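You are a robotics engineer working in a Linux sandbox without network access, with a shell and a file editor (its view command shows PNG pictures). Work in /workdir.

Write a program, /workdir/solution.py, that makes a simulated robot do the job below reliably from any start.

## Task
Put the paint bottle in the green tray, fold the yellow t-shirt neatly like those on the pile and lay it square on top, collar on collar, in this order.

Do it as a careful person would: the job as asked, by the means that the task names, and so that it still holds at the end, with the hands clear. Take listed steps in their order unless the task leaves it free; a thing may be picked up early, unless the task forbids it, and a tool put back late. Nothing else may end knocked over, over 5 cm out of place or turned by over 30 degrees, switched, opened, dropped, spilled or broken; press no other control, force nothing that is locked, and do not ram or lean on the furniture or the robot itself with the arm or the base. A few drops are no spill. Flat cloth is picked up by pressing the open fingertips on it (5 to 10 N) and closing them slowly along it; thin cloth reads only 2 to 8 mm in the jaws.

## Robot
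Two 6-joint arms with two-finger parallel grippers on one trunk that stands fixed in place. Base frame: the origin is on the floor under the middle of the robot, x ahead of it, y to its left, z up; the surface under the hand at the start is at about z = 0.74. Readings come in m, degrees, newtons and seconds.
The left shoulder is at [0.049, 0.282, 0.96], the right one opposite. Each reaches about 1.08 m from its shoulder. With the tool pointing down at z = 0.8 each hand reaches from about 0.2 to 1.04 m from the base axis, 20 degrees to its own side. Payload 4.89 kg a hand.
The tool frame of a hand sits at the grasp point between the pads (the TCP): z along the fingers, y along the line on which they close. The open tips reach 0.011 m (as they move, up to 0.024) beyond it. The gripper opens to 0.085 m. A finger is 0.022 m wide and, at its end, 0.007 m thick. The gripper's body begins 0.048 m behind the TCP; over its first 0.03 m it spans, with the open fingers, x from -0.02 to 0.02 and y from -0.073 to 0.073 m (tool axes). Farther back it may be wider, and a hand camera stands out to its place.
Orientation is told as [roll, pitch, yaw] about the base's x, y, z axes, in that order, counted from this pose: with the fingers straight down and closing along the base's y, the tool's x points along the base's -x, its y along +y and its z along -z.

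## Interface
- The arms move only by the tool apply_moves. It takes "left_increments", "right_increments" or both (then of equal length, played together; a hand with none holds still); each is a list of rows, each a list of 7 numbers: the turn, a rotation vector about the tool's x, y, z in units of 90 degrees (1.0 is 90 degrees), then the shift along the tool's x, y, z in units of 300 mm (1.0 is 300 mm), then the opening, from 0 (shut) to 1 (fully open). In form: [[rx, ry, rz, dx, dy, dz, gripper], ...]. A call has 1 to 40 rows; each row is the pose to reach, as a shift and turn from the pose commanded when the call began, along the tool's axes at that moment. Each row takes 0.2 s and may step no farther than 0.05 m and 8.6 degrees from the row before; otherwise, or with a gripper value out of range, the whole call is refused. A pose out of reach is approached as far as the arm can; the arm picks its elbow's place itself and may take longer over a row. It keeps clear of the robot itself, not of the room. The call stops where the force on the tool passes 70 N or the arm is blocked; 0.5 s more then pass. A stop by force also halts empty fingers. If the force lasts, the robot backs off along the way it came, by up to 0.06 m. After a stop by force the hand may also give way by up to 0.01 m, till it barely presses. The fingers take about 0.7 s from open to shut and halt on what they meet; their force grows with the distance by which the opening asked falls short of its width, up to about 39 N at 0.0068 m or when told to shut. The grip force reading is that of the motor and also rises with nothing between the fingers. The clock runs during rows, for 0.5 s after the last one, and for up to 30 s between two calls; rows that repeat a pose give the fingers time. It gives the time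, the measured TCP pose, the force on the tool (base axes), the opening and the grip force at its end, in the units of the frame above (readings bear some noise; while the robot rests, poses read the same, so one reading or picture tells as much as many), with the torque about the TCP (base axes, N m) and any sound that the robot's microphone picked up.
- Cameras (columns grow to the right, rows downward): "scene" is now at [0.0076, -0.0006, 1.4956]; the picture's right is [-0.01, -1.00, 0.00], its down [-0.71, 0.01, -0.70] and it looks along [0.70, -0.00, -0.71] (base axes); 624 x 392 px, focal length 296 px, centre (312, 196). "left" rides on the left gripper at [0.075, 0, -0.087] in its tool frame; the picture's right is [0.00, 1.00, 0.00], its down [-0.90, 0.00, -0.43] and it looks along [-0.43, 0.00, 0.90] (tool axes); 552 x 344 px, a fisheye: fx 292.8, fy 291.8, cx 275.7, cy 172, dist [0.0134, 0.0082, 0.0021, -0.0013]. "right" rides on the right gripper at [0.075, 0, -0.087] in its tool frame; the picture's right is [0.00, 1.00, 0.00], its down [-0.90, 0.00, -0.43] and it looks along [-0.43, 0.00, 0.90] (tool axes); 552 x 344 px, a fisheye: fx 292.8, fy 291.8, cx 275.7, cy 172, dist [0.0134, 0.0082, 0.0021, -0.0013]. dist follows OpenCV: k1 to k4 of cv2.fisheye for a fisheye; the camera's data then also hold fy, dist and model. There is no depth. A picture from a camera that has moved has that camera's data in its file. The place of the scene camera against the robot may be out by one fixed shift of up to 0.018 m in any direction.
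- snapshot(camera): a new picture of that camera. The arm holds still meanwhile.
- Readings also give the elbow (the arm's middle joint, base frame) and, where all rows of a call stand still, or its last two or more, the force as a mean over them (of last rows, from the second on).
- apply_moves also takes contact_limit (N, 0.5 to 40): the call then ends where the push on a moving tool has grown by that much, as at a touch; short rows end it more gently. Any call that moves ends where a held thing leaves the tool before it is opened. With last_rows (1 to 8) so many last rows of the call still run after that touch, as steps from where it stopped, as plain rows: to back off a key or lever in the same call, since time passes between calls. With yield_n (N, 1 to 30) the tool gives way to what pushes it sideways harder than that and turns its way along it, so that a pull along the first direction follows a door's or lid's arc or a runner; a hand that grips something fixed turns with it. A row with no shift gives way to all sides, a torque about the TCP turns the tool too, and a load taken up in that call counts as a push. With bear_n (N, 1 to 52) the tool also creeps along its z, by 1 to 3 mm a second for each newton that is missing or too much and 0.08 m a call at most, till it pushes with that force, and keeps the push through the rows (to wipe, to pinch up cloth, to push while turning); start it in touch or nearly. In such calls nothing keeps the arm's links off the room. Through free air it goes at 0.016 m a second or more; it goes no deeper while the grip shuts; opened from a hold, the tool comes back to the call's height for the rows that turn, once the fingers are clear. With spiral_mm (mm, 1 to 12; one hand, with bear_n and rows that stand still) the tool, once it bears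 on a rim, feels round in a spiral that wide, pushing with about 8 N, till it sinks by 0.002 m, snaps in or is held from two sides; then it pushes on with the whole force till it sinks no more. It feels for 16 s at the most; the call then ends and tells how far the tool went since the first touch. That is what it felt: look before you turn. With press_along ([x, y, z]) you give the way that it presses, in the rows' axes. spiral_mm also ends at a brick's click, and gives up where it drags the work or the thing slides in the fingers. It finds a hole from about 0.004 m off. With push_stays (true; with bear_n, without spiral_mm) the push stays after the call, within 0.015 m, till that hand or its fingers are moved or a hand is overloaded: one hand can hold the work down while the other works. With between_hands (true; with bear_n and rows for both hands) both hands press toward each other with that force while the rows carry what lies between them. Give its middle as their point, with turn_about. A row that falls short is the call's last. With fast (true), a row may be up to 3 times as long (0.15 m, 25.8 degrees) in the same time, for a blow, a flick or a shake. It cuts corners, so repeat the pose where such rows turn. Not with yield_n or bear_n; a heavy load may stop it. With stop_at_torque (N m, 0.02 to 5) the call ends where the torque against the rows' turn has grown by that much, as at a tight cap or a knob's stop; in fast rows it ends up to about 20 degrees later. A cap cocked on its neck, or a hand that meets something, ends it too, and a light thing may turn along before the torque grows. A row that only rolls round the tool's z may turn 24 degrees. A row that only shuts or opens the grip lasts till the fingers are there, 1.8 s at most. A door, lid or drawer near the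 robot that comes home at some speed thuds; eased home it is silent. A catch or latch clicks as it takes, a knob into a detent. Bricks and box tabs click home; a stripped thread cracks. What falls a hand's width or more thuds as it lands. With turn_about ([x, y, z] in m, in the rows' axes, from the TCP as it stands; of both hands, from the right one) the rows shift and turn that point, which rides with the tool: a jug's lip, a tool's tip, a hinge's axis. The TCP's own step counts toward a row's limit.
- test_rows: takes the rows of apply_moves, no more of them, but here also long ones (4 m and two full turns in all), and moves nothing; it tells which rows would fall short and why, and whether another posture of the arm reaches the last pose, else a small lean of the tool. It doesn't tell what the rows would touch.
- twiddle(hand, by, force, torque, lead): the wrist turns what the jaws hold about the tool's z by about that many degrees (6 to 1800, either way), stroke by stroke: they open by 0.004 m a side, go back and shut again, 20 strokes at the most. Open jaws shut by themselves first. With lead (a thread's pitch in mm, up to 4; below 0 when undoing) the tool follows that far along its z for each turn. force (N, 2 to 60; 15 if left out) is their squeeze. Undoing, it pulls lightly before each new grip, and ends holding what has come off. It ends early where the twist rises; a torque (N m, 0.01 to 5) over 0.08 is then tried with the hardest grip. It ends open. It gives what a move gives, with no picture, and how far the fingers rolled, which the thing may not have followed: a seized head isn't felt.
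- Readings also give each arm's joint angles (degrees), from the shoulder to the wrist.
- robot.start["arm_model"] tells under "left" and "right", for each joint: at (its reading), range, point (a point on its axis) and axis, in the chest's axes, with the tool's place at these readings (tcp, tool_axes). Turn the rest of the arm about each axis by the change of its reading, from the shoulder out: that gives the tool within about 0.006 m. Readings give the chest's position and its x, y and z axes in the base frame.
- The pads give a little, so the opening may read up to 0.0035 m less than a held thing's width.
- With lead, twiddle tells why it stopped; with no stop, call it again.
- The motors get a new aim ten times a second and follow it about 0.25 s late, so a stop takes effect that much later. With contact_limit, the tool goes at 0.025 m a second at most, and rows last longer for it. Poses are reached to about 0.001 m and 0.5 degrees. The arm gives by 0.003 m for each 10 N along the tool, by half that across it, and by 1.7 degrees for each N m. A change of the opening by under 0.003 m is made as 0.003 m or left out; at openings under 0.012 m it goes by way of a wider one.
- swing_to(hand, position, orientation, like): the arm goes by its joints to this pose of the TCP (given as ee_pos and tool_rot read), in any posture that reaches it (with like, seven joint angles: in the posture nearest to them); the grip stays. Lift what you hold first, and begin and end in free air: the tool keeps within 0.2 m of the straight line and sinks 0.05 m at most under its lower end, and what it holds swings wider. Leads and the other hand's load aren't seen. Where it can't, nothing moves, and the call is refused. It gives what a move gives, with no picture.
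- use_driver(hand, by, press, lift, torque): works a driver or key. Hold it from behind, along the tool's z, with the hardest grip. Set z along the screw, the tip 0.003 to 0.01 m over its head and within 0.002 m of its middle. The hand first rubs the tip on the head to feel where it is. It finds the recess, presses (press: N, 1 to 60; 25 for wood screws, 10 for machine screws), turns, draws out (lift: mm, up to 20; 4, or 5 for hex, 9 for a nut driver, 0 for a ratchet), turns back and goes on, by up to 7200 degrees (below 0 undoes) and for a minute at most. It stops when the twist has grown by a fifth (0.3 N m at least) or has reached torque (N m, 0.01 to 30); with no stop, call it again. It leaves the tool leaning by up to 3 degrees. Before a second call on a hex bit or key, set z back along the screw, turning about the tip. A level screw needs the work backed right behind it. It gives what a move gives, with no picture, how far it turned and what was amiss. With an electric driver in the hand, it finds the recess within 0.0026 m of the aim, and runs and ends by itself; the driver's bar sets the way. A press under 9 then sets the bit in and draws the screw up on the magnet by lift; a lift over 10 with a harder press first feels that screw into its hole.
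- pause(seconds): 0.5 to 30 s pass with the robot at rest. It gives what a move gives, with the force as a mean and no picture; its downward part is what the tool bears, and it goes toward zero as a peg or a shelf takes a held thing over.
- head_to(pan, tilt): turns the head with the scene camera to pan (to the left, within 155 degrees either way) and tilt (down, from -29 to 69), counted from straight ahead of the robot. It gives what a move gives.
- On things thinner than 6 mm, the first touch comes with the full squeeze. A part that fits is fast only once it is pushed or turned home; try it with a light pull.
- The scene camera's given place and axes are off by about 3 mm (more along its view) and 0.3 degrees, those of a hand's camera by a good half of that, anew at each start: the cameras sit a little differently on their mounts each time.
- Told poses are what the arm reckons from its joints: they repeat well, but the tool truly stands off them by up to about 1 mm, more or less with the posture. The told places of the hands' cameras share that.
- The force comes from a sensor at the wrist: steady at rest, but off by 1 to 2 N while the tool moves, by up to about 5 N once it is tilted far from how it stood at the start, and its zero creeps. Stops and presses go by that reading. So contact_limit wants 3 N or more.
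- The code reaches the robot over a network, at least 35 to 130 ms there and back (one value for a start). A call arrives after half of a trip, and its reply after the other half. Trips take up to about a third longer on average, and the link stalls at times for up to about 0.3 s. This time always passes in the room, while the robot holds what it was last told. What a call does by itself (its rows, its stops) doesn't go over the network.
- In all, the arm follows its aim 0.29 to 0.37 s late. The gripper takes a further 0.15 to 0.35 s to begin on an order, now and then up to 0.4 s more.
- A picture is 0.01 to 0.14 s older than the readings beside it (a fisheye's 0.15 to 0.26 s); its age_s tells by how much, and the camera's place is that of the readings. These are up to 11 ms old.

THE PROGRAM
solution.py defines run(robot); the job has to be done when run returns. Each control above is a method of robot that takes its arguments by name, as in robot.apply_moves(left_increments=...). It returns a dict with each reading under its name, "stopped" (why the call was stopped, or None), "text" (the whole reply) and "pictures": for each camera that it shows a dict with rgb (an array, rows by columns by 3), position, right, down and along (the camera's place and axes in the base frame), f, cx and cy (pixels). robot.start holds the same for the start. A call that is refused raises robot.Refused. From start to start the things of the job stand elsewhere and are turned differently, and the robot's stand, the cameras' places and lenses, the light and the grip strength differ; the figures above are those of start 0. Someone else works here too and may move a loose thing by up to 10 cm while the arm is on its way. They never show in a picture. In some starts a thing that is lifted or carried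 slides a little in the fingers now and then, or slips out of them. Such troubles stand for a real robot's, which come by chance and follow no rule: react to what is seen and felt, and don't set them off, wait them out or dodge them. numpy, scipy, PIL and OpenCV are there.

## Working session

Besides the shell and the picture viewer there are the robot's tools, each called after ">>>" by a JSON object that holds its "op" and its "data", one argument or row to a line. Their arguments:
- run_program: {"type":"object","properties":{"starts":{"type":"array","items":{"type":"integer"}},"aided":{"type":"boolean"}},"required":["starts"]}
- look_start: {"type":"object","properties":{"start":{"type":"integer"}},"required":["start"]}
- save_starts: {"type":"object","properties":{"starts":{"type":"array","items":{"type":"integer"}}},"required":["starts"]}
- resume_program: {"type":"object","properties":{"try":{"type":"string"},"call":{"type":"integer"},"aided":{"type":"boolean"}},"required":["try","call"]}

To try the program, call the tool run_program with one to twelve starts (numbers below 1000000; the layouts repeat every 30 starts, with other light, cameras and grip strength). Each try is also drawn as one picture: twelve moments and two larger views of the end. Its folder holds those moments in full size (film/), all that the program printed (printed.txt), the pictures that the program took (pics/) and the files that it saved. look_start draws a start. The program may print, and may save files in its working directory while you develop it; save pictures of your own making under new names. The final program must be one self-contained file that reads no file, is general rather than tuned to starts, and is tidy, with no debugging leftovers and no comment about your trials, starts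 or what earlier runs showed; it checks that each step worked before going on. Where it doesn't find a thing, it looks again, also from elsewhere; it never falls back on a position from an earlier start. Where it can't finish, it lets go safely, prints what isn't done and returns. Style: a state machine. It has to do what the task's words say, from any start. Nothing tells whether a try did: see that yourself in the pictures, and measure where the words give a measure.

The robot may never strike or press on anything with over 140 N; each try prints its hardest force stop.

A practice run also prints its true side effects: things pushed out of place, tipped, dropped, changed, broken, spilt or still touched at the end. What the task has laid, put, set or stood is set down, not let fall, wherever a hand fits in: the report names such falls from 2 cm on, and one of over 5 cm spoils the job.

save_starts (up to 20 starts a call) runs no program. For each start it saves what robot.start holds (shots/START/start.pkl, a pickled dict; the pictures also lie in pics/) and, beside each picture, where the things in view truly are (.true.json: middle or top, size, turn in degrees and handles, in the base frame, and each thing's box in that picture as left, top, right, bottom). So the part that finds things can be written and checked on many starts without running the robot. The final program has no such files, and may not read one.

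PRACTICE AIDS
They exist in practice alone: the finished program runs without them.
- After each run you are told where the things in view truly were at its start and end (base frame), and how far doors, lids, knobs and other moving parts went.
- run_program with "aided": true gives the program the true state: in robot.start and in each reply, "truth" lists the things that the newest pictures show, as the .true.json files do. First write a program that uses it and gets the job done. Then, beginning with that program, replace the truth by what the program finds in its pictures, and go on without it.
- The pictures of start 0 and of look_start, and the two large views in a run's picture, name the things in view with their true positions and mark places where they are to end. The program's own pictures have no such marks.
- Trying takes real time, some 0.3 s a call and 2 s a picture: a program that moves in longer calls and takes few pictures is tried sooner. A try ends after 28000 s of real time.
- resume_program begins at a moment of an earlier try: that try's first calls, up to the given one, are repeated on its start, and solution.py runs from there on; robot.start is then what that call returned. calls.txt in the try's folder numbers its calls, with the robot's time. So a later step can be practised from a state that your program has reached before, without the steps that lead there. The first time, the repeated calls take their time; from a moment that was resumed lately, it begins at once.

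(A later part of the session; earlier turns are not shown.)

```bash
cd /workdir && cat src/c_job.py
```

```text
# ---------------------------------------------------------------------------------------- paths

# The bottle is carried high enough to clear the tray's rim even if it slides down in the fingers.
GRIP_HEIGHT, LYING_GRIP_HEIGHT, CARRY_HEIGHT = 0.05, 0.031, 0.055

# For each hand: how far from the hem it holds, the fold lines to the right and left of the
# shirt's middle there, and the way it leans to keep clear of the other hand.
SIDE_FOLDS = {"left": (0.018, 0.071, 0.084, -45), "right": (0.316, 0.074, 0.078, 15)}
SIDE_DRIFT = (-0.02, -0.015)

# The cross fold: where the hands pinch and how widely, and how high and far they take the cloth.
HALF_U, HALF_V, HALF_GAP = 0.17, 0.048, 0.06
HALF_SLIDE, HALF_LIFT, HALF_FORTH, HALF_BACK = 0.04, 0.095, 0.02, 0.17

# The packet passes this far beside the pile's middle, and then behind the pile.
LANE = 0.19
BERTHS = (0.225, 0.21, 0.2, 0.195)
SLIDE_TWIST = 3

DRAW_BITE, DRAW_GAP, DRAW_HEIGHT, DRAW_LEAN = 0.03, 0.034, 0.108, 30

# Where a shirt's middle lies from its print, and how high the stack is under a press.
PRINT_BACK, PRINT_ASIDE, PRINT_TWIST, STACK_TOP = 0.027, 0.002, 2, 0.049


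def bottle_hold(hand, place, lean, height=CARRY_HEIGHT):
    """The pose that holds the upright bottle with its foot at a height over a place."""
    point = place.at(height=GRIP_HEIGHT + height)
    return Pose(point, *outward(hand, point, lean), 0.0)


def bottle_grip(hand, bottle, lean):
    """The grip after which the hand, brought to the given lean, has the bottle upright."""
    if bottle.upright:
        return bottle_hold(hand, bottle, lean, 0.0)
    away = azimuth(hand, bottle.at())
    to_foot = away + wrap(bottle.yaw + 180 - away)
    return Pose(bottle.at(height=LYING_GRIP_HEIGHT), to_foot, (90 - lean) * heading(to_foot), 0.0)


def bottle_carrier(bottle, goals):
    """The hand and lean that take the bottle to the first goal that can be reached, and that goal."""
    for goal, lean, hand in product(goals, (45, 55) if bottle.upright else (55, 65, 75), ("right", "left")):
        grip = bottle_grip(hand, bottle, lean)
        if reaches(hand, grip, grip.withdrawn(0.07), bottle_hold(hand, bottle, lean), bottle_hold(hand, goal, lean)):
            return hand, lean, goal
    raise Impasse("the paint bottle is out of reach")


def side_path(hand, shirt, shift, lean):
    """Pinch on the right fold line, hang the shirt, lay its left flap down and turn it over that.

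    The right flap hangs below the fingers and so ends up underneath as well.
    """
    u, right, left, toward = SIDE_FOLDS[hand]
    hem = shirt.moved(-HEM)
    first, last = hem.lean(lean), hem.lean(30, toward)
    crease = shift + left
    hang = crease - (SLEEVE_END - left) - 0.04
    top, width = 0.212 + right, right + left - 0.024
    points = [(hang, top - 0.02), (hang - 0.005, top), (hang + 0.01, top - 0.022), (crease + 0.012, width + 0.003)]
    points += [(crease - (width + 0.005) * np.sin(angle), 0.012 + (width - 0.012) * np.cos(angle))
               for angle in np.radians(np.arange(10, 91, 10))]
    return [tips_at(hem.at(u, -right, 0.004), hem.yaw, first, 0.04),
            tips_at(hem.at(u, 0.01 - right, 0.06), hem.yaw, 0.6 * first + 0.4 * last),
            tips_at(hem.at(u, 0.03 - right, 0.15), hem.yaw, last),
            *(tips_at(hem.at(u + SIDE_DRIFT[0], v, height), hem.yaw, last) for v, height in points)]


def side_paths(shirt, bottle, pile):
    """Both hands' paths and the strip's place, with room beside it for the cross fold."""
    least, most = shirt.local(pile)[1] + 0.26, shirt.local(bottle)[1] - 0.24
    wanted = np.clip(0.0, least - SIDE_DRIFT[1], most - SIDE_DRIFT[1])
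    for shift in wanted + np.array(sorted(np.arange(-0.1, 0.05, 0.01), key=abs)):
        strip = shirt.moved(SIDE_DRIFT[0], SIDE_DRIFT[1] + shift)
        for lean in range(8, 33, 2):
            paths = {"left": side_path("left", shirt, shift, max(8, lean - 6)),
                     "right": side_path("right", shirt, shift, lean)}
            if all(reaches(hand, *paths[hand], *half_path(hand, strip)) for hand in HANDS):
                return paths, strip
    raise Impasse("the t-shirt is out of reach")


def half_path(hand, strip):
    """Pinch halfway along the strip, lift it and lay the collar half back over the lower one."""
    hem, v, yaw = strip.moved(-HEM), HALF_V * SIDE[hand], strip.yaw - 90 * SIDE[hand]
    inward = strip.lean(28, -90 * SIDE[hand])
    start = HALF_U + HALF_SLIDE
    end = start + HALF_FORTH - HALF_BACK
    points = [(start, 0.006, 14), (start, 0.05, 14), (start + 0.3 * HALF_FORTH, HALF_LIFT, 18),
              (start + HALF_FORTH, HALF_LIFT, 18), (end + HALF_LIFT + 0.01, HALF_LIFT - 0.005, 22),
              (end + 0.025, 0.04, 22), (end, 0.018, 22)]
    return [tips_at(hem.at(HALF_U - 0.03, 0.1 * SIDE[hand], 0.12), yaw, inward, HALF_GAP),
            tips_at(hem.at(HALF_U, v, 0.004), yaw, inward, HALF_GAP),
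            *(tips_at(hem.at(u, v, height), yaw, inward + strip.lean(lean)) for u, height, lean in points)]


def slide_path(places, u=0.0, most_lean=44):
    """The open right hand on the packet at each of its places, turning with it; None if out of reach."""
    def path(lean, aside):
        turn = azimuth("right", places[0].at(u)) + aside - places[0].yaw
        return [tips_at(place.at(u, 0, 0.006), *camera_on_top("right", place.yaw + turn, lean), OPEN)
                for place in places]

    return first_in_reach("right", (path(lean, aside) for lean in range(26, most_lean + 1, 2)
                                    for aside in range(12, 70, 4)))


def draw_path(packet, pile, most_lean=26):
    """Pinch the packet's fold and draw it up on the pile, high enough not to drag the pile along."""
    fold = packet.moved(DRAW_BITE - packet.length / 2)
    end = DRAW_BITE - 0.015 - pile.length / 2

    def path(lean):
        poses = [(fold.at(0, 0, 0.025), max(15, lean + 2)), (fold.at(-0.01, 0, 0.8 * DRAW_HEIGHT), min(40, DRAW_LEAN)),
                 (pile.at(0.12, 0, DRAW_HEIGHT), DRAW_LEAN), (pile.at(0, 0, DRAW_HEIGHT), DRAW_LEAN),
                 (pile.at(end + 0.02, 0, 0.072), min(50, DRAW_LEAN)), (pile.at(end, 0, 0.058), 45)]
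        return [tips_at(fold.at(-DRAW_GAP / 2, 0, 0.004), fold.yaw - 90, fold.lean(lean), DRAW_GAP),
                tips_at(fold.at(0, 0, 0.006), fold.yaw - 90, fold.lean(lean)),
                *(tips_at(point, pile.yaw - 90, pile.lean(tilt)) for point, tilt in poses)]

    return first_in_reach("right", map(path, range(8, most_lean + 1, 2)))


def stack_path(stops):
    """The right hand across the stack at each of some places and openings."""
    return first_in_reach("right", ([tips_at(place.at(height=STACK_TOP), place.yaw, place.lean(lean), gap)
                                     for place, gap in stops] for lean in range(6, 40, 2)))


def berths(pile, packet):
    """How far behind the pile's middle the packet turns into the lane, and where it stops."""
    def drawable(u):
        there = replace(packet, **vars(pile.moved(u)))
        return slide_path([there], most_lean=28) and draw_path(there, pile, most_lean=16)

    stop = next(filter(drawable, BERTHS[:-2]), BERTHS[-3])
    entry = next((u for u in BERTHS if u <= stop and slide_path([pile.moved(u, LANE)], most_lean=28)), BERTHS[-1])
    return entry, stop


# ------------------------------------------------------------------------------------------ job

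TABLE_VIEWS = [Place(0.8, y, 0.0) for y in (-0.1, -0.45, 0.25, -0.7, 0.5)]
MOST_VISITS = 7


class Job:
    """Each state is a method that returns the next state, or None when the job is done."""

    def __init__(self, robot):
        self.arms = Arms(robot)
        self.not_done = ["put the paint bottle in the tray", "fold the t-shirt", "lay the t-shirt on the pile"]
        self.seen, self.visits = {}, Counter()
        self.finders = {
            "paint bottle": (find_bottle, 0.3),
            "tray": (find_tray, 0.3),
            "flat t-shirt": (lambda picture: find_spread(picture, SHIRT, 0.004, 0.008), 0.47),
            "strip": (lambda picture: find_spread(picture, STRIP, 0.01, 0.011), 0.47),
            "packet": (lambda picture: find_folded(picture, PACKET_LEVEL, self.seen["pile"]), 0.32),
            "pile": (lambda picture: find_folded(picture, PILE_LEVEL, self.seen.get("packet")), 0.34),
            "stack": (lambda picture: find_folded(picture, STACK_LEVEL), 0.36)}

    def locate(self, name):
        """Look from above where a thing is expected, then from around there, then all along the table."""
        find, height = self.finders[name]
        near = self.seen[name].facing(0)
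        for place in [near, near.moved(0.02, 0.08), near.moved(-0.06, -0.08), *TABLE_VIEWS]:
            found = find(self.arms.look_down(place, height if place is near else height + 0.07))
            if found and found.distance(place) > 0.035:
                found = find(self.arms.look_down(found, height)) or found
            if found:
                self.seen[name] = found
                return found
        raise Impasse(f"no {name} was found")

    def survey(self):
        missing = ["paint bottle", "tray", "flat t-shirt", "pile"]
        for height in (0.47, 0.36):
            for place in TABLE_VIEWS:
                picture = self.arms.look_down(place, height)
                self.seen.update({name: self.finders[name][0](picture) for name in missing})
                missing = [name for name in missing if self.seen[name] is None]
                if not missing:
                    return self.move_bottle
        raise Impasse(f"no {' and no '.join(missing)} was found")

    # The bottle

    def bottle_in_tray(self):
        tray, bottle = self.locate("tray"), self.locate("paint bottle")
        u, v = tray.local(bottle)
        return bottle.upright and abs(u) < 0.055 and abs(v) < 0.035

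    def move_bottle(self):
        if self.bottle_in_tray():
            self.not_done.pop(0)
            return self.fold_sides
        tray, bottle = self.seen["tray"], self.seen["paint bottle"]
        halfway = bottle.moved(*np.divide(bottle.local(tray), 2))
        hand, lean, goal = bottle_carrier(bottle, [tray, halfway, bottle])
        grip = bottle_grip(hand, bottle, lean)
        self.grip_bottle(hand, grip)
        self.carry(hand, raised(hand, grip, CARRY_HEIGHT))
        self.carry(hand, bottle_hold(hand, bottle, lean))
        if goal is tray:
            goal = self.carry_over_tray(hand, lean)
        else:
            self.carry_to(hand, goal, lean)
        self.set_down(hand, bottle_hold(hand, goal, lean, -0.008))
        return self.move_bottle

    def grip_bottle(self, hand, grip):
        """Look once more from close by, then come in along the fingers and close them."""
        self.arms.travel(**{hand: raised(hand, grip.opened(0.07).withdrawn(0.11), 0.0)})
        bottle = find_bottle(self.arms.picture(hand))
        if bottle and bottle.distance(self.seen["paint bottle"]) > 0.012:
            self.seen["paint bottle"] = bottle
            raise Setback("the paint bottle is no longer where it was")
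        self.arms.go({hand: grip.opened(0.07).withdrawn(0.07)}, {hand: grip.opened(0.07)}, step=0.01, contact_limit=7)
        self.carry(hand, grip)

    def carry(self, hand, pose):
        stopped = self.arms.move({hand: pose}, step=0.03)
        self.seen["paint bottle"] = Place(*self.arms.pose[hand].tcp[:2], 0.0)
        if stopped or not 0.033 < self.arms.gap(hand) < 0.045:
            raise Setback(stopped or "the paint bottle's body is not in the fingers")

    def carry_to(self, hand, goal, lean):
        """Go in short legs, and check the hold after each."""
        start = self.seen["paint bottle"]
        legs = int(start.distance(goal) / 0.15) + 1
        for share in np.arange(1, legs + 1) / legs:
            self.carry(hand, bottle_hold(hand, start.moved(*share * np.array(start.local(goal))), lean))

    def carry_over_tray(self, hand, lean):
        """Stop short of the tray, see where it stands now, and go over it."""
        tray, bottle = self.seen["tray"], self.seen["paint bottle"]
        beside = tray.facing(bearing(bottle.at() - tray.at())).moved(min(0.14, tray.distance(bottle)))
        self.carry_to(hand, beside, lean)
        tray = self.seen["tray"] = find_tray(self.arms.picture(hand), least=0.35) or tray
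        if not reaches(hand, bottle_hold(hand, tray, lean)):
            raise Setback("the tray is out of this hand's reach")
        self.carry_to(hand, tray, lean)
        return tray

    def set_down(self, hand, lowest):
        self.arms.move({hand: lowest}, step=0.004, contact_limit=4)
        resting = self.arms.pose[hand]
        self.arms.go({hand: resting.opened(0.045)}, {hand: resting.opened(0.07)},
                     {hand: resting.opened(0.07).withdrawn(0.07)})

    # The shirt

    def follow(self, paths, step):
        """Take cloth that the hands hold along their paths together."""
        self.arms.go(*(dict(zip(paths, poses)) for poses in zip(*paths.values())), step=step)
        self.arms.check_cloth(paths)

    def fold_sides(self):
        shirt = self.locate("flat t-shirt")
        paths, self.seen["strip"] = side_paths(shirt, self.seen["paint bottle"], self.seen["pile"])
        grips = {hand: path.pop(0) for hand, path in paths.items()}
        self.arms.travel(right=raised("right", grips["right"], 0.1),
                         left=raised("left", grips["left"].shifted(shirt.at(-0.04, 0.03) - shirt.at()), 0.1))
        self.arms.pinch(grips)
        self.follow(paths, 0.025)
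        self.arms.release(HANDS, -0.0225 * heading(shirt.yaw + 90), 0.045)
        return self.fold_in_half

    def fold_in_half(self):
        strip = self.locate("strip")
        paths = {hand: half_path(hand, strip) for hand in ("right", "left")}
        self.arms.travel(**{hand: path.pop(0) for hand, path in paths.items()})
        self.arms.pinch({hand: path.pop(0) for hand, path in paths.items()})
        self.follow(paths, 0.025)
        self.arms.release(HANDS, -0.02 * heading(strip.yaw) + 0.007 * UP)
        self.seen["packet"] = strip.moved(HALF_SLIDE + HALF_FORTH - HALF_BACK + 0.05)
        return self.check_fold

    def check_fold(self):
        packet, pile = self.locate("packet"), self.locate("pile")
        if max(abs(packet.length - pile.length), abs(packet.width - pile.width)) < 0.03:
            self.not_done.pop(0)
        return self.slide_packet

    def slide_packet(self):
        """Slide the packet past the pile's side and in behind its collar end."""
        pile, packet = self.seen["pile"], self.locate("packet")
        entry, stop = berths(pile, packet)
        u, v = pile.local(packet)
        if abs(v) < 0.015 and -0.012 < u - stop < 0.02 and abs(wrap(packet.yaw - pile.yaw)) < 7:
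            return self.stack_packet
        if v < 0.1:
            places = [packet, pile.moved(stop)]
        elif u > entry - 0.03:
            places = [packet, pile.moved(entry, v), pile.moved(stop).facing(pile.yaw + SLIDE_TWIST)]
        else:
            places = [packet, pile.moved(entry, LANE)]
        path = slide_path(places) or slide_path(places, -0.03)
        if path is None:
            raise Impasse("the place behind the pile is out of reach")
        self.seen["packet"] = places[-1]
        self.arms.stroke(path)
        return self.slide_packet

    def stack_packet(self):
        packet, pile = self.seen["packet"], self.locate("pile")
        path = draw_path(packet, pile)
        if path is None:
            raise Impasse("the packet is out of reach")
        self.arms.travel(right=raised("right", path[0], 0.07))
        self.arms.pinch({"right": path[0]}, (DRAW_GAP / 2 - 0.002) * heading(packet.yaw))
        self.follow({"right": path[2:]}, 0.015)
        self.arms.release(["right"], -0.026 * heading(pile.yaw) + 0.012 * UP)
        self.seen["stack"] = pile
        return self.square_stack

    def square_stack(self):
        """Slide the shirt on the pile till collar lies on collar."""
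        mark, pile = self.locate("stack").mark, self.seen["pile"]
        shirt = mark.facing(mark.yaw - PRINT_TWIST).moved(PRINT_BACK, -PRINT_ASIDE)
        off = max(shirt.moved(u).distance(pile.moved(u)) for u in (-0.05, 0.08))
        if off < 0.008 or self.visits[self.square_stack] > 3:
            return self.smooth_stack
        self.arms.stroke(stack_path([(shirt.moved(0.01), OPEN), (pile.moved(0.01), OPEN)]), 3)
        return self.square_stack

    def smooth_stack(self):
        """Spread the fingers lightly over the ridge that the pinch has left."""
        ridge = self.seen["pile"].moved(-0.05)
        self.arms.stroke(stack_path([(ridge, gap) for gap in np.arange(0.045, 0.076, 0.005)]), 1.5)
        return self.check_stack

    def check_stack(self):
        stack, pile, packet = self.locate("stack"), self.seen["pile"], self.seen["packet"]
        off = np.subtract(stack.local(stack.mark), packet.local(packet.mark))
        excess = max(abs(stack.length - pile.length), abs(stack.width - pile.width))
        if excess > 0.03 or np.abs(off).max() > 0.015:
            raise Impasse("the t-shirt does not lie square on the pile")
        self.not_done.pop()
        return None


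def run(robot):
    job = Job(robot)
    state = job.survey
    try:
        while state:
            job.visits[state] += 1
            if job.visits[state] > MOST_VISITS:
                raise Impasse(f"{state.__name__} keeps failing")
            try:
                state = state()
            except Setback as setback:
                print(f"Trying again: {setback}")
                job.arms.let_go()
    except (Impasse, robot.Refused) as reason:
        print(f"Giving up: {reason}")
        job.arms.let_go()
    job.arms.travel()
    print("Not done: " + "; ".join(job.not_done) if job.not_done else "Done.")
```

```bash
cd /workdir && python3 dev/sheet2.py 026 packet:0 stack:0 stack:1 stack:-1 && cat dev/sheet2.py dev/wrap.py dev/v23.py dev/v26.py dev/mk.sh dev/rep.py
```

```text
"""sheet2.py NNN col...   col = name[:index] of a saved look; one tile per run and col, in the found frame"""
import sys,glob,pickle,re,os
sys.path.insert(0,'/workdir/dev')
from tsee2 import *
from PIL import Image
LEV=dict(strip=.01,packet=.012,pile=.033,stack=.048)
def sees(r):
    out=[]
    for l in open(r+'/log.txt'):
        m=re.match(r'SEE \S+ \(\d+ s\) (\d+) (.+?) x=(\S+) y=(\S+) yaw=(\S+)',l)
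        if m: out.append((int(m[1]),m[2],Place(*map(float,m.groups()[2:]))))
    return out
def tile(r,col,half=.12,px=.0009):
    name,_,i=col.partition(':'); i=int(i or -1); n=int(2*half/px); fs=sorted(glob.glob(f'{r}/v*_{name}.pkl'))
    if not -len(fs)<=i<len(fs): return np.zeros((n,n,3),np.uint8)
    pic=pickle.load(open(fs[i],'rb')); k=int(os.path.basename(fs[i])[1:3])
    if name.startswith('side'): im=cv2.resize(np.ascontiguousarray(pic['rgb'][::-1,::-1][60:330,130:420]),(n,n))
    else:
        S=sees(r); p=[s[2] for s in S if s[0]<=k and s[1]==('pile' if name=='stack' else name)] or [S[-1][2]]; p=p[-1]
        if name=='strip': half,px=half*1.7,px*1.7
        t=half-np.arange(n)*px; U,V=np.meshgrid(t,t,indexing='ij')
        im=cv2.remap(np.ascontiguousarray(pic['rgb']),*project(pic,p.at(U[...,None],V[...,None],LEV[name])),cv2.INTER_CUBIC)
        im=(255*(im/255.)**1.6).astype(np.uint8)
        for e,c in ((0,(255,0,255)),(.025,(0,255,255))):
            a,b=(.178 if name=='strip' else .089)+e,.0815+e; cv2.rectangle(im,(int((half-b)/px),int((half-a)/px)),(int((half+b)/px),int((half+a)/px)),c,1)
    cv2.putText(im,r.split('start')[-1]+' '+col,(3,n-4),0,.45,(255,255,255),1); return im
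if __name__=='__main__':
    runs=sorted(glob.glob(f'/workdir/runs/{sys.argv[1]}_*'),key=lambda p:int(p.split('start')[-1].split('_')[0])); rows=[]
    for i in range(0,len(runs),6):
        for col in sys.argv[2:]:
            row=[tile(r,col) for r in runs[i:i+6]]; rows.append(np.hstack(row+[row[0]*0]*(6-len(row))))
    Image.fromarray(np.vstack(rows)).save('/workdir/pics/o.png')


# ---- dev wrapper
import os, time, traceback
_log = open("log.txt", "w"); _T0 = time.time(); START = int(os.getcwd().split("start")[-1].split("_")[0])
def log(*a): _log.write(" ".join(str(x) for x in a) + "\n"); _log.flush()
def _where(): return ">".join(f.name for f in traceback.extract_stack()[:-2] if f.name not in ("run", "go", "move", "_run", "<module>", "_move", "_locate", "main") and "solution" in f.filename)
_om = Arms.move
def _move(s, *a, **k):
    r = _om(s, *a, **k); d = s.reading; w = _where()
    if r or not w.endswith("travel"):
        log("  mv %.1f" % d["t"], w, r, "|", " | ".join(f"{h[0]} {d[h+'_ee_pos']} {d[h+'_tool_rot']} F{d[h+'_force']} g{d[h+'_finger_gap']}" for h in HANDS if any(h in l for l in a)), "SOUND" if "thud" in d["text"] else "")
    return r
Arms.move = _move
def _fmt(p): return "None" if p is None else " ".join(f"{k}={_fmt(v) if isinstance(v, Place) else round(float(v), 4)}" for k, v in vars(p).items())
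_TN = {"paint bottle": "paint bottle", "tray": "green tray", "pile": "folded yellow t-shirt"}
def _truth(r, name):
    tr = r.get("truth") or []; tr = tr if isinstance(tr, list) else tr["things"]
    return [{k: t[k] for k in ("centre", "yaw", "tilt", "own_corners", "neck", "top_z", "size") if k in t} for t in tr if t["name"] == _TN.get(name, "yellow t-shirt")]
_ol = Job.locate; _N = [0]
def _save(tag, r):
    import pickle; _N[0] += 1
    p = next(iter(r["pictures"].values())); pickle.dump(p, open("v%02d_%s.pkl" % (_N[0], tag.replace(" ", "")), "wb"))
def _locate(s, name):
    try: r = _ol(s, name)
    finally: _save(name, SNAP[0])
    log("SEE %.1f (%.0f s)" % (s.arms.reading["t"], time.time() - _T0), _N[0], name, _fmt(r), "TRUE", _truth(SNAP[0], name), _truth(SNAP[0], "pile") if name == "stack" else "")
    return r
Job.locate = _locate
def side_look(job, tag):
    pile = job.seen["pile"]; yaw = pile.yaw
    job.arms.travel(right=Pose(pile.at(-0.12, 0, 0.2), yaw, pile.lean(20), OPEN))
    job.arms.go({"right": Pose(pile.at(-0.17, 0, 0.07), yaw, pile.lean(75), OPEN)})
    job.arms.picture("right"); _save(tag, SNAP[0]); log("SIDE", tag, _truth(SNAP[0], "s"))
    job.arms.go({"right": Pose(pile.at(-0.14, 0, 0.2), yaw, pile.lean(20), OPEN)})
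_run = run
SNAP = [None]
class _Spy:
    def __init__(s, r): s._r = r
    def __getattr__(s, k): return getattr(s._r, k)
    def snapshot(s, **k): SNAP[0] = s._r.snapshot(**k); return SNAP[0]
def run(robot):
    robot = _Spy(robot)
    try: variant(START)
    except NameError: pass
    try: _run(robot)
    except Exception: log(traceback.format_exc()); raise
    log("END real", time.time() - _T0)
def variant(n):
    g = globals(); k = n // 30 % 6
    g.update(DRAW_LEAN=(30, 50, 65)[k % 3]); SIDE_FOLDS["left"] = (0.018, (0.071, 0.064)[k // 3], 0.084, -45)
    log("variant", DRAW_LEAN, SIDE_FOLDS["left"][1])
_cs = Job.check_stack
def check_stack(s):
    s.locate("stack"); side_look(s, "sideA"); pile = s.seen["pile"]; yaw = pile.yaw
    p = tips_at(pile.at(-0.062, 0, 0.056), yaw, pile.lean(8), 0.02)
    s.arms.travel(right=raised("right", p, 0.06)); s.arms.press({"right": p}, 5)
    s.locate("stack"); side_look(s, "sideB")
    p = tips_at(pile.at(-0.05, 0, 0.054), yaw, pile.lean(8), 0.05)
    s.arms.travel(right=raised("right", p, 0.06)); s.arms.press({"right": p}, 3); q = s.arms.pose["right"]
    s.arms.go(*[{"right": q.opened(w).withdrawn(finger_length(w) - finger_length(0.05))} for w in (0.055, 0.06, 0.065, 0.07, 0.075, 0.075, 0.075)])
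    s.locate("stack"); side_look(s, "sideC")
    return None
Job.check_stack = check_stack
def F(x, y, yaw, L, W): return Folded(x, y, yaw, L, W, Place(x, y, yaw).moved(-.016, .005))
def survey(s):
    s.seen.update(pile=F(.888, -.3563, 17.44, .172, .159), packet=F(1.0816, -.2925, 11.45, .185, .169)); s.locate("packet"); return s.stack_packet
Job.survey = survey
#!/bin/sh
cd /workdir; cat src/a_base.py src/b_see.py src/c_job.py ${1:+dev/wrap.py dev/$1.py} > solution.py; python3 -m py_compile solution.py && rm -rf __pycache__ && wc -l solution.py
"""rep.py NNN: one line a run from log.txt (aided)"""
import sys,glob,re,ast,numpy as np
def loc(p,o,yaw):
    a=np.radians(yaw); d=np.array(p[:2])-o[:2]; return np.array([d@[np.cos(a),np.sin(a)],d@[-np.sin(a),np.cos(a)]])*1000
def parse(l):
    m=re.match(r'SEE \S+ \(\d+ s\) (\d+) (.+?) (x=.*?|None) TRUE (\[.*?\}\]|\[\]) ?(\[.*\])?\s*$',l)
    if not m or m[3]=='None': return None
    kv=re.findall(r'(\w+)=(-?[\d.]+)',m[3]); d={}
    for k,v in kv: d[k if k not in d else 'm'+k]=float(v)
    return dict(n=m[2],d=d,t=ast.literal_eval(m[4]),p=ast.literal_eval(m[5]) if m[5] else [])
f=lambda a:'('+','.join('%d'%round(x) for x in a)+')'
for r in sorted(glob.glob(f'/workdir/runs/{sys.argv[1]}_*'),key=lambda p:int(p.split('start')[-1].split('_')[0])):
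    L=open(r+'/log.txt').read().splitlines(); S=[s for s in map(parse,L) if s]; n=int(r.split('start')[-1].split('_')[0])
    var=[l for l in L if l.startswith('variant')]
    g=lambda k:[s for s in S if s['n']==k]
    out=f"{n} L{n%30} {var[0][8:] if var else ''}|"
    try:
        pk=g('packet'); d=pk[0]['d']; out+=f" pk0 {f([d['length']*1e3,d['width']*1e3])} mk{f(loc([d['mx'],d['my']],np.array([d['x'],d['y']]),d['yaw']))} n{len(pk)}"
        pl=g('pile')[-1]; o=np.array([pl['d']['x'],pl['d']['y']]); yaw=pl['d']['yaw']; d=pk[-1]['d']
        out+=f" berth{f([*loc([d['x'],d['y']],o,yaw),d['yaw']-yaw])} {f([d['length']*1e3,d['width']*1e3])} mk{f(loc([d['mx'],d['my']],np.array([d['x'],d['y']]),d['yaw']))}"
        for st in (g('stack') if '-a' in sys.argv else g('stack')[-1:]):
            d=st['d']; out+=f" | st{f([*loc([d['x'],d['y']],o,yaw),d['yaw']-yaw])} {f([d['length']*1e3,d['width']*1e3])} mk{f([*loc([d['mx'],d['my']],o,yaw),d['myaw']-pl['d']['myaw']])}"
            if st['t']:
                t=st['t'][0]; out+=f" T c{f(loc(t['centre'],o,yaw))} neck{f(loc(t['neck'],o,yaw))} z{t['top_z']}"
        if st['p']: out+=' pile'+''.join(f([*(loc(b['centre'],o,yaw)-loc(a['centre'],o,yaw)),b['yaw']-a['yaw']]) for a,b in zip(pl['t'],st['p']))
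    except (IndexError,NameError): out+=' ...'
    print(out)
```

View /workdir/pics/o.png

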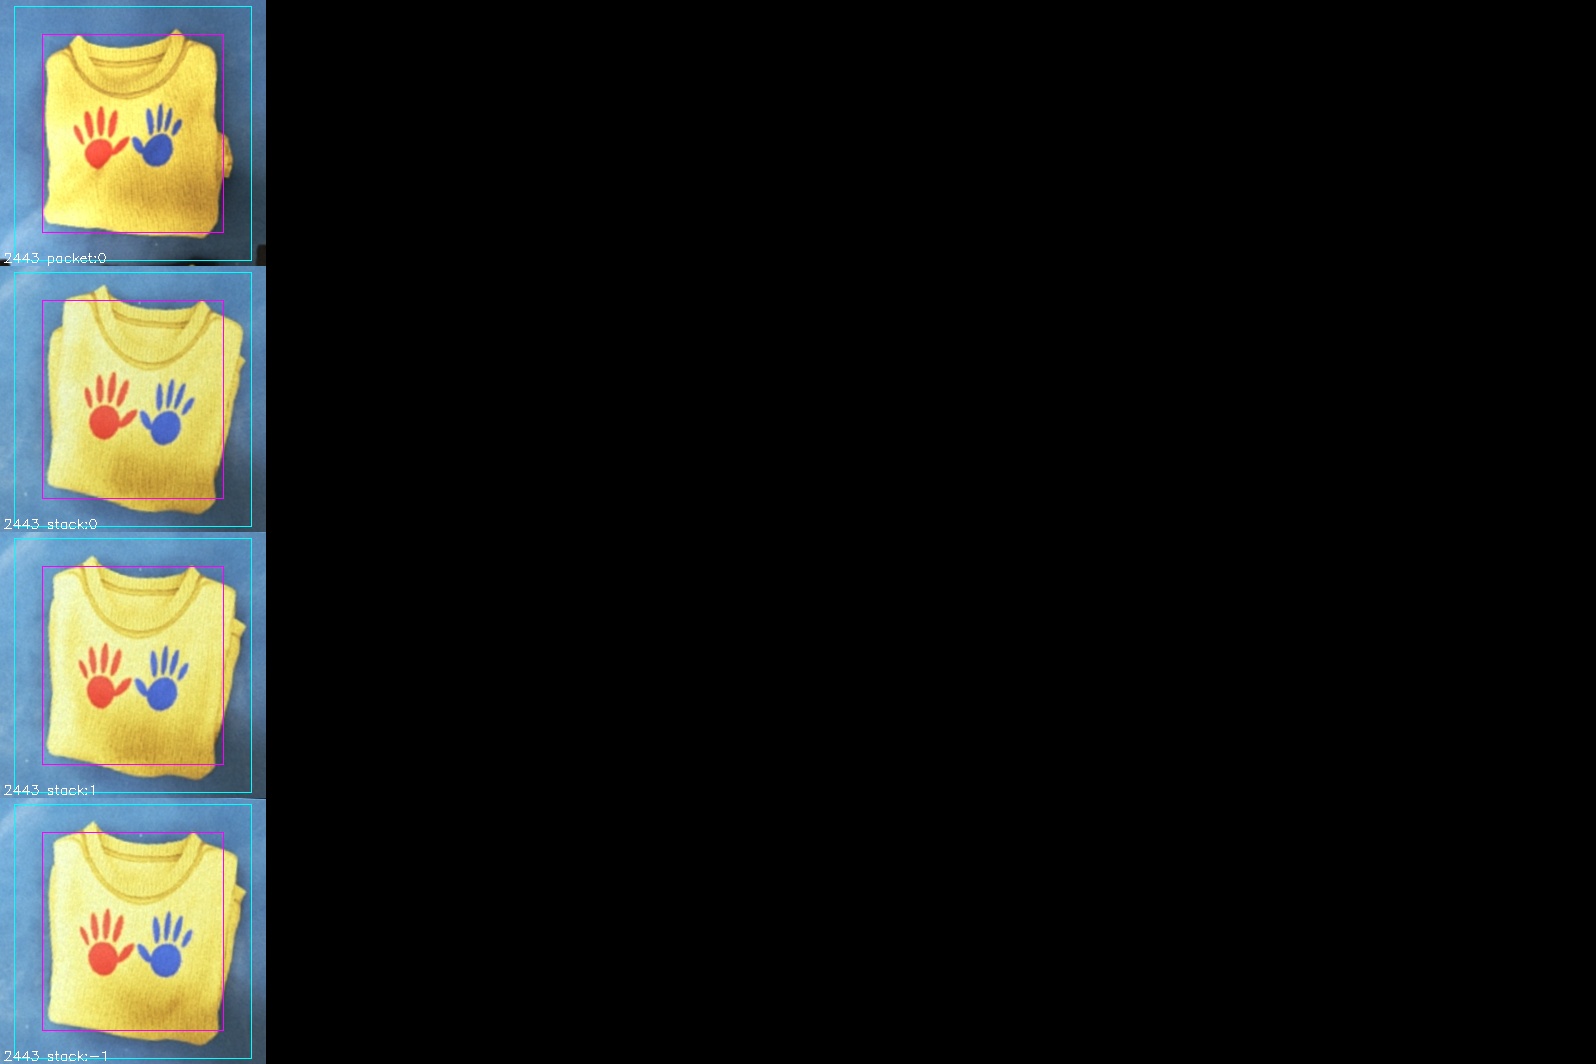

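```bash
cd /workdir; python3 dev/rep.py 022 | cut -c1-200; python3 dev/rep.py 023 -a | cut -c1-175
```

```text
2424 L24 0| pk0 (176,172) mk(-21,7) n4 berth(224,5,0) (180,172) mk(-22,9) | st(0,0,-2) (186,168) mk(-28,8,0) T c(-4,-2) neck(80,3) z0.815 pile(0,0,0)(0,0,0)
2427 L27 0| pk0 (176,163) mk(-21,3) n4 berth(207,5,-1) (178,161) mk(-19,3) | st(6,1,-1) (189,171) mk(-22,3,-3) T c(2,0) neck(86,-3) z0.823 pile(3,-2,0)(-2,0,0)
2429 L29 0| pk0 (178,163) mk(-22,4) n4 berth(224,3,-3) (185,171) mk(-23,2) | st(8,-3,-1) (187,166) mk(-16,1,1) T c(2,-2) neck(91,2) z0.813 pile(0,0,0)(0,0,0)
2443 L13 1| pk0 (178,170) mk(-20,3) n4 berth(204,3,-6) (185,169) mk(-16,5) | st(-10,-6,-8) (214,175) mk(-21,-1,-8) T c(-6,-8) neck(83,-19) z0.812 pile(-8,0,0)(-34,-2,4)
2448 L18 1| pk0 (173,159) mk(-22,10) n4 berth(222,1,-6) (182,154) mk(-23,12) | st(3,-3,-3) (189,169) mk(-26,3,-10) T c(-5,-3) neck(81,-13) z0.819 pile(0,0,0)(0,0,0)
2451 L21 1| pk0 (177,162) mk(-21,2) n5 berth(225,2,-4) (187,158) mk(-21,2) | st(6,-3,-6) (191,164) mk(-18,-1,-6) T c(1,-4) neck(91,-10) z0.814 pile(0,0,0)(0,0,0)
2468 L8 2| pk0 (186,171) mk(-27,-5) n4 berth(224,1,-3) (187,170) mk(-25,-4) | st(-4,-5,-5) (191,182) mk(-35,-6,2) T c(-14,-5) neck(73,-5) z0.81 pile(0,0,0)(0,0,0)
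2476 L16 2| pk0 (186,160) mk(-25,7) n4 berth(210,4,0) (184,165) mk(-23,7) | st(4,1,1) (185,170) mk(-24,7,2) T c(-5,4) neck(81,12) z0.811 pile(-4,0,-1)(-1,0,0)
2479 L19 2| pk0 (185,186) mk(-22,6) n4 berth(223,6,-1) (190,185) mk(-20,5) | st(-1,-5,-3) (195,193) mk(-23,1,-4) T c(-5,-8) neck(85,-8) z0.814 pile(-2,0,0)(0,0,0)
2495 L5 3| pk0 (179,162) mk(-21,2) n4 berth(224,3,-1) (184,160) mk(-20,3) | st(15,0,0) (193,168) mk(-12,1,-4) T c(8,1) neck(97,0) z0.815 pile(-1,0,0)(0,0,0)
2500 L10 3| pk0 (178,170) mk(-23,5) n4 berth(225,4,-1) (187,169) mk(-20,6) | st(6,-5,-4) (191,175) mk(-19,1,-5) T c(-1,-6) neck(88,-10) z0.813 pile(0,0,0)(0,0,0)
2502 L12 3| pk0 (171,168) mk(-22,2) n4 berth(224,6,-4) (175,167) mk(-22,0) | st(3,-6,-4) (186,173) mk(-25,-2,-4) T c(-3,-6) neck(82,-15) z0.814 pile(0,0,0)(0,0,0)
2527 L7 30 0.071| pk0 (180,186) mk(-22,11) n4 berth(224,4,0) (185,185) mk(-22,13) | st(7,2,4) (192,189) mk(-22,12,1) T c(1,0) neck(89,20) z0.815 | st(7,2,4) (190,188) mk(-22,1
2533 L13 30 0.071| pk0 (180,170) mk(-22,5) n4 berth(210,6,2) (183,162) mk(-18,6) | st(-3,8,3) (188,172) mk(-31,15,3) T c(-11,9) neck(78,22) z0.812 | st(-2,7,3) (187,171) mk(-3
2566 L16 50 0.071| pk0 (179,170) mk(-18,2) n4 berth(209,2,2) (185,166) mk(-17,3) | st(-3,-1,-3) (192,178) mk(-24,-1,-4) T c(-9,-1) neck(81,-8) z0.811 | st(-2,-1,-3) (191,178) 
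2577 L27 50 0.071| pk0 (179,171) mk(-20,4) n4 berth(210,3,3) (185,166) mk(-20,5) | st(2,4,2) (191,174) mk(-26,7,4) T c(-3,3) neck(85,10) z0.815 | st(2,4,2) (189,174) mk(-26,7,
2593 L13 65 0.071| pk0 (177,168) mk(-22,6) n4 berth(209,6,-1) (184,162) mk(-22,4) | st(-7,0,-2) (192,174) mk(-35,3,-4) T c(-10,0) neck(75,1) z0.816 | st(-6,-1,-2) (190,174) mk
2603 L23 65 0.071| pk0 (183,180) mk(-23,-2) n4 berth(224,5,-1) (185,183) mk(-19,-1) | st(4,5,0) (191,178) mk(-21,-2,-4) T c(3,3) neck(93,-16) z0.818 | st(5,5,0) (189,179) mk(-
2633 L23 30 0.064| pk0 (173,163) mk(-22,3) n4 berth(222,2,0) (178,156) mk(-19,3) | st(-2,0,-3) (186,167) mk(-28,4,-4) T c(-10,-1) neck(79,-5) z0.815 | st(-2,-1,-3) (186,167) m
2637 L27 30 0.064| pk0 (178,165) mk(-21,-1) n4 berth(205,3,-3) (183,162) mk(-18,-1) | st(-10,-6,-8) (209,176) mk(-21,-6,-8) T c(-7,-7) neck(82,-24) z0.809 | st(-11,-6,-8) (210
2650 L10 50 0.064| pk0 (172,164) mk(-24,5) n4 berth(223,2,1) (177,158) mk(-22,3) | st(-3,4,3) (187,170) mk(-33,7,6) T c(-13,5) neck(74,21) z0.811 | st(-2,3,3) (187,169) mk(-33
2653 L13 50 0.064| pk0 (175,161) mk(-24,3) n4 berth(207,4,2) (180,158) mk(-22,4) | st(-7,-5,-6) (191,173) mk(-37,2,-8) T c(-15,-2) neck(70,-12) z0.816 | st(-6,-6,-6) (188,174)
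2686 L16 65 0.064| ...
2697 L27 65 0.064| pk0 (177,170) mk(-21,7) n4 berth(206,4,-2) (184,165) mk(-19,6) | st(-8,0,1) (206,166) mk(-27,8,-2) T c(-7,-1) neck(80,6) z0.819 | st(-9,0,1) (207,166) mk(-2
```

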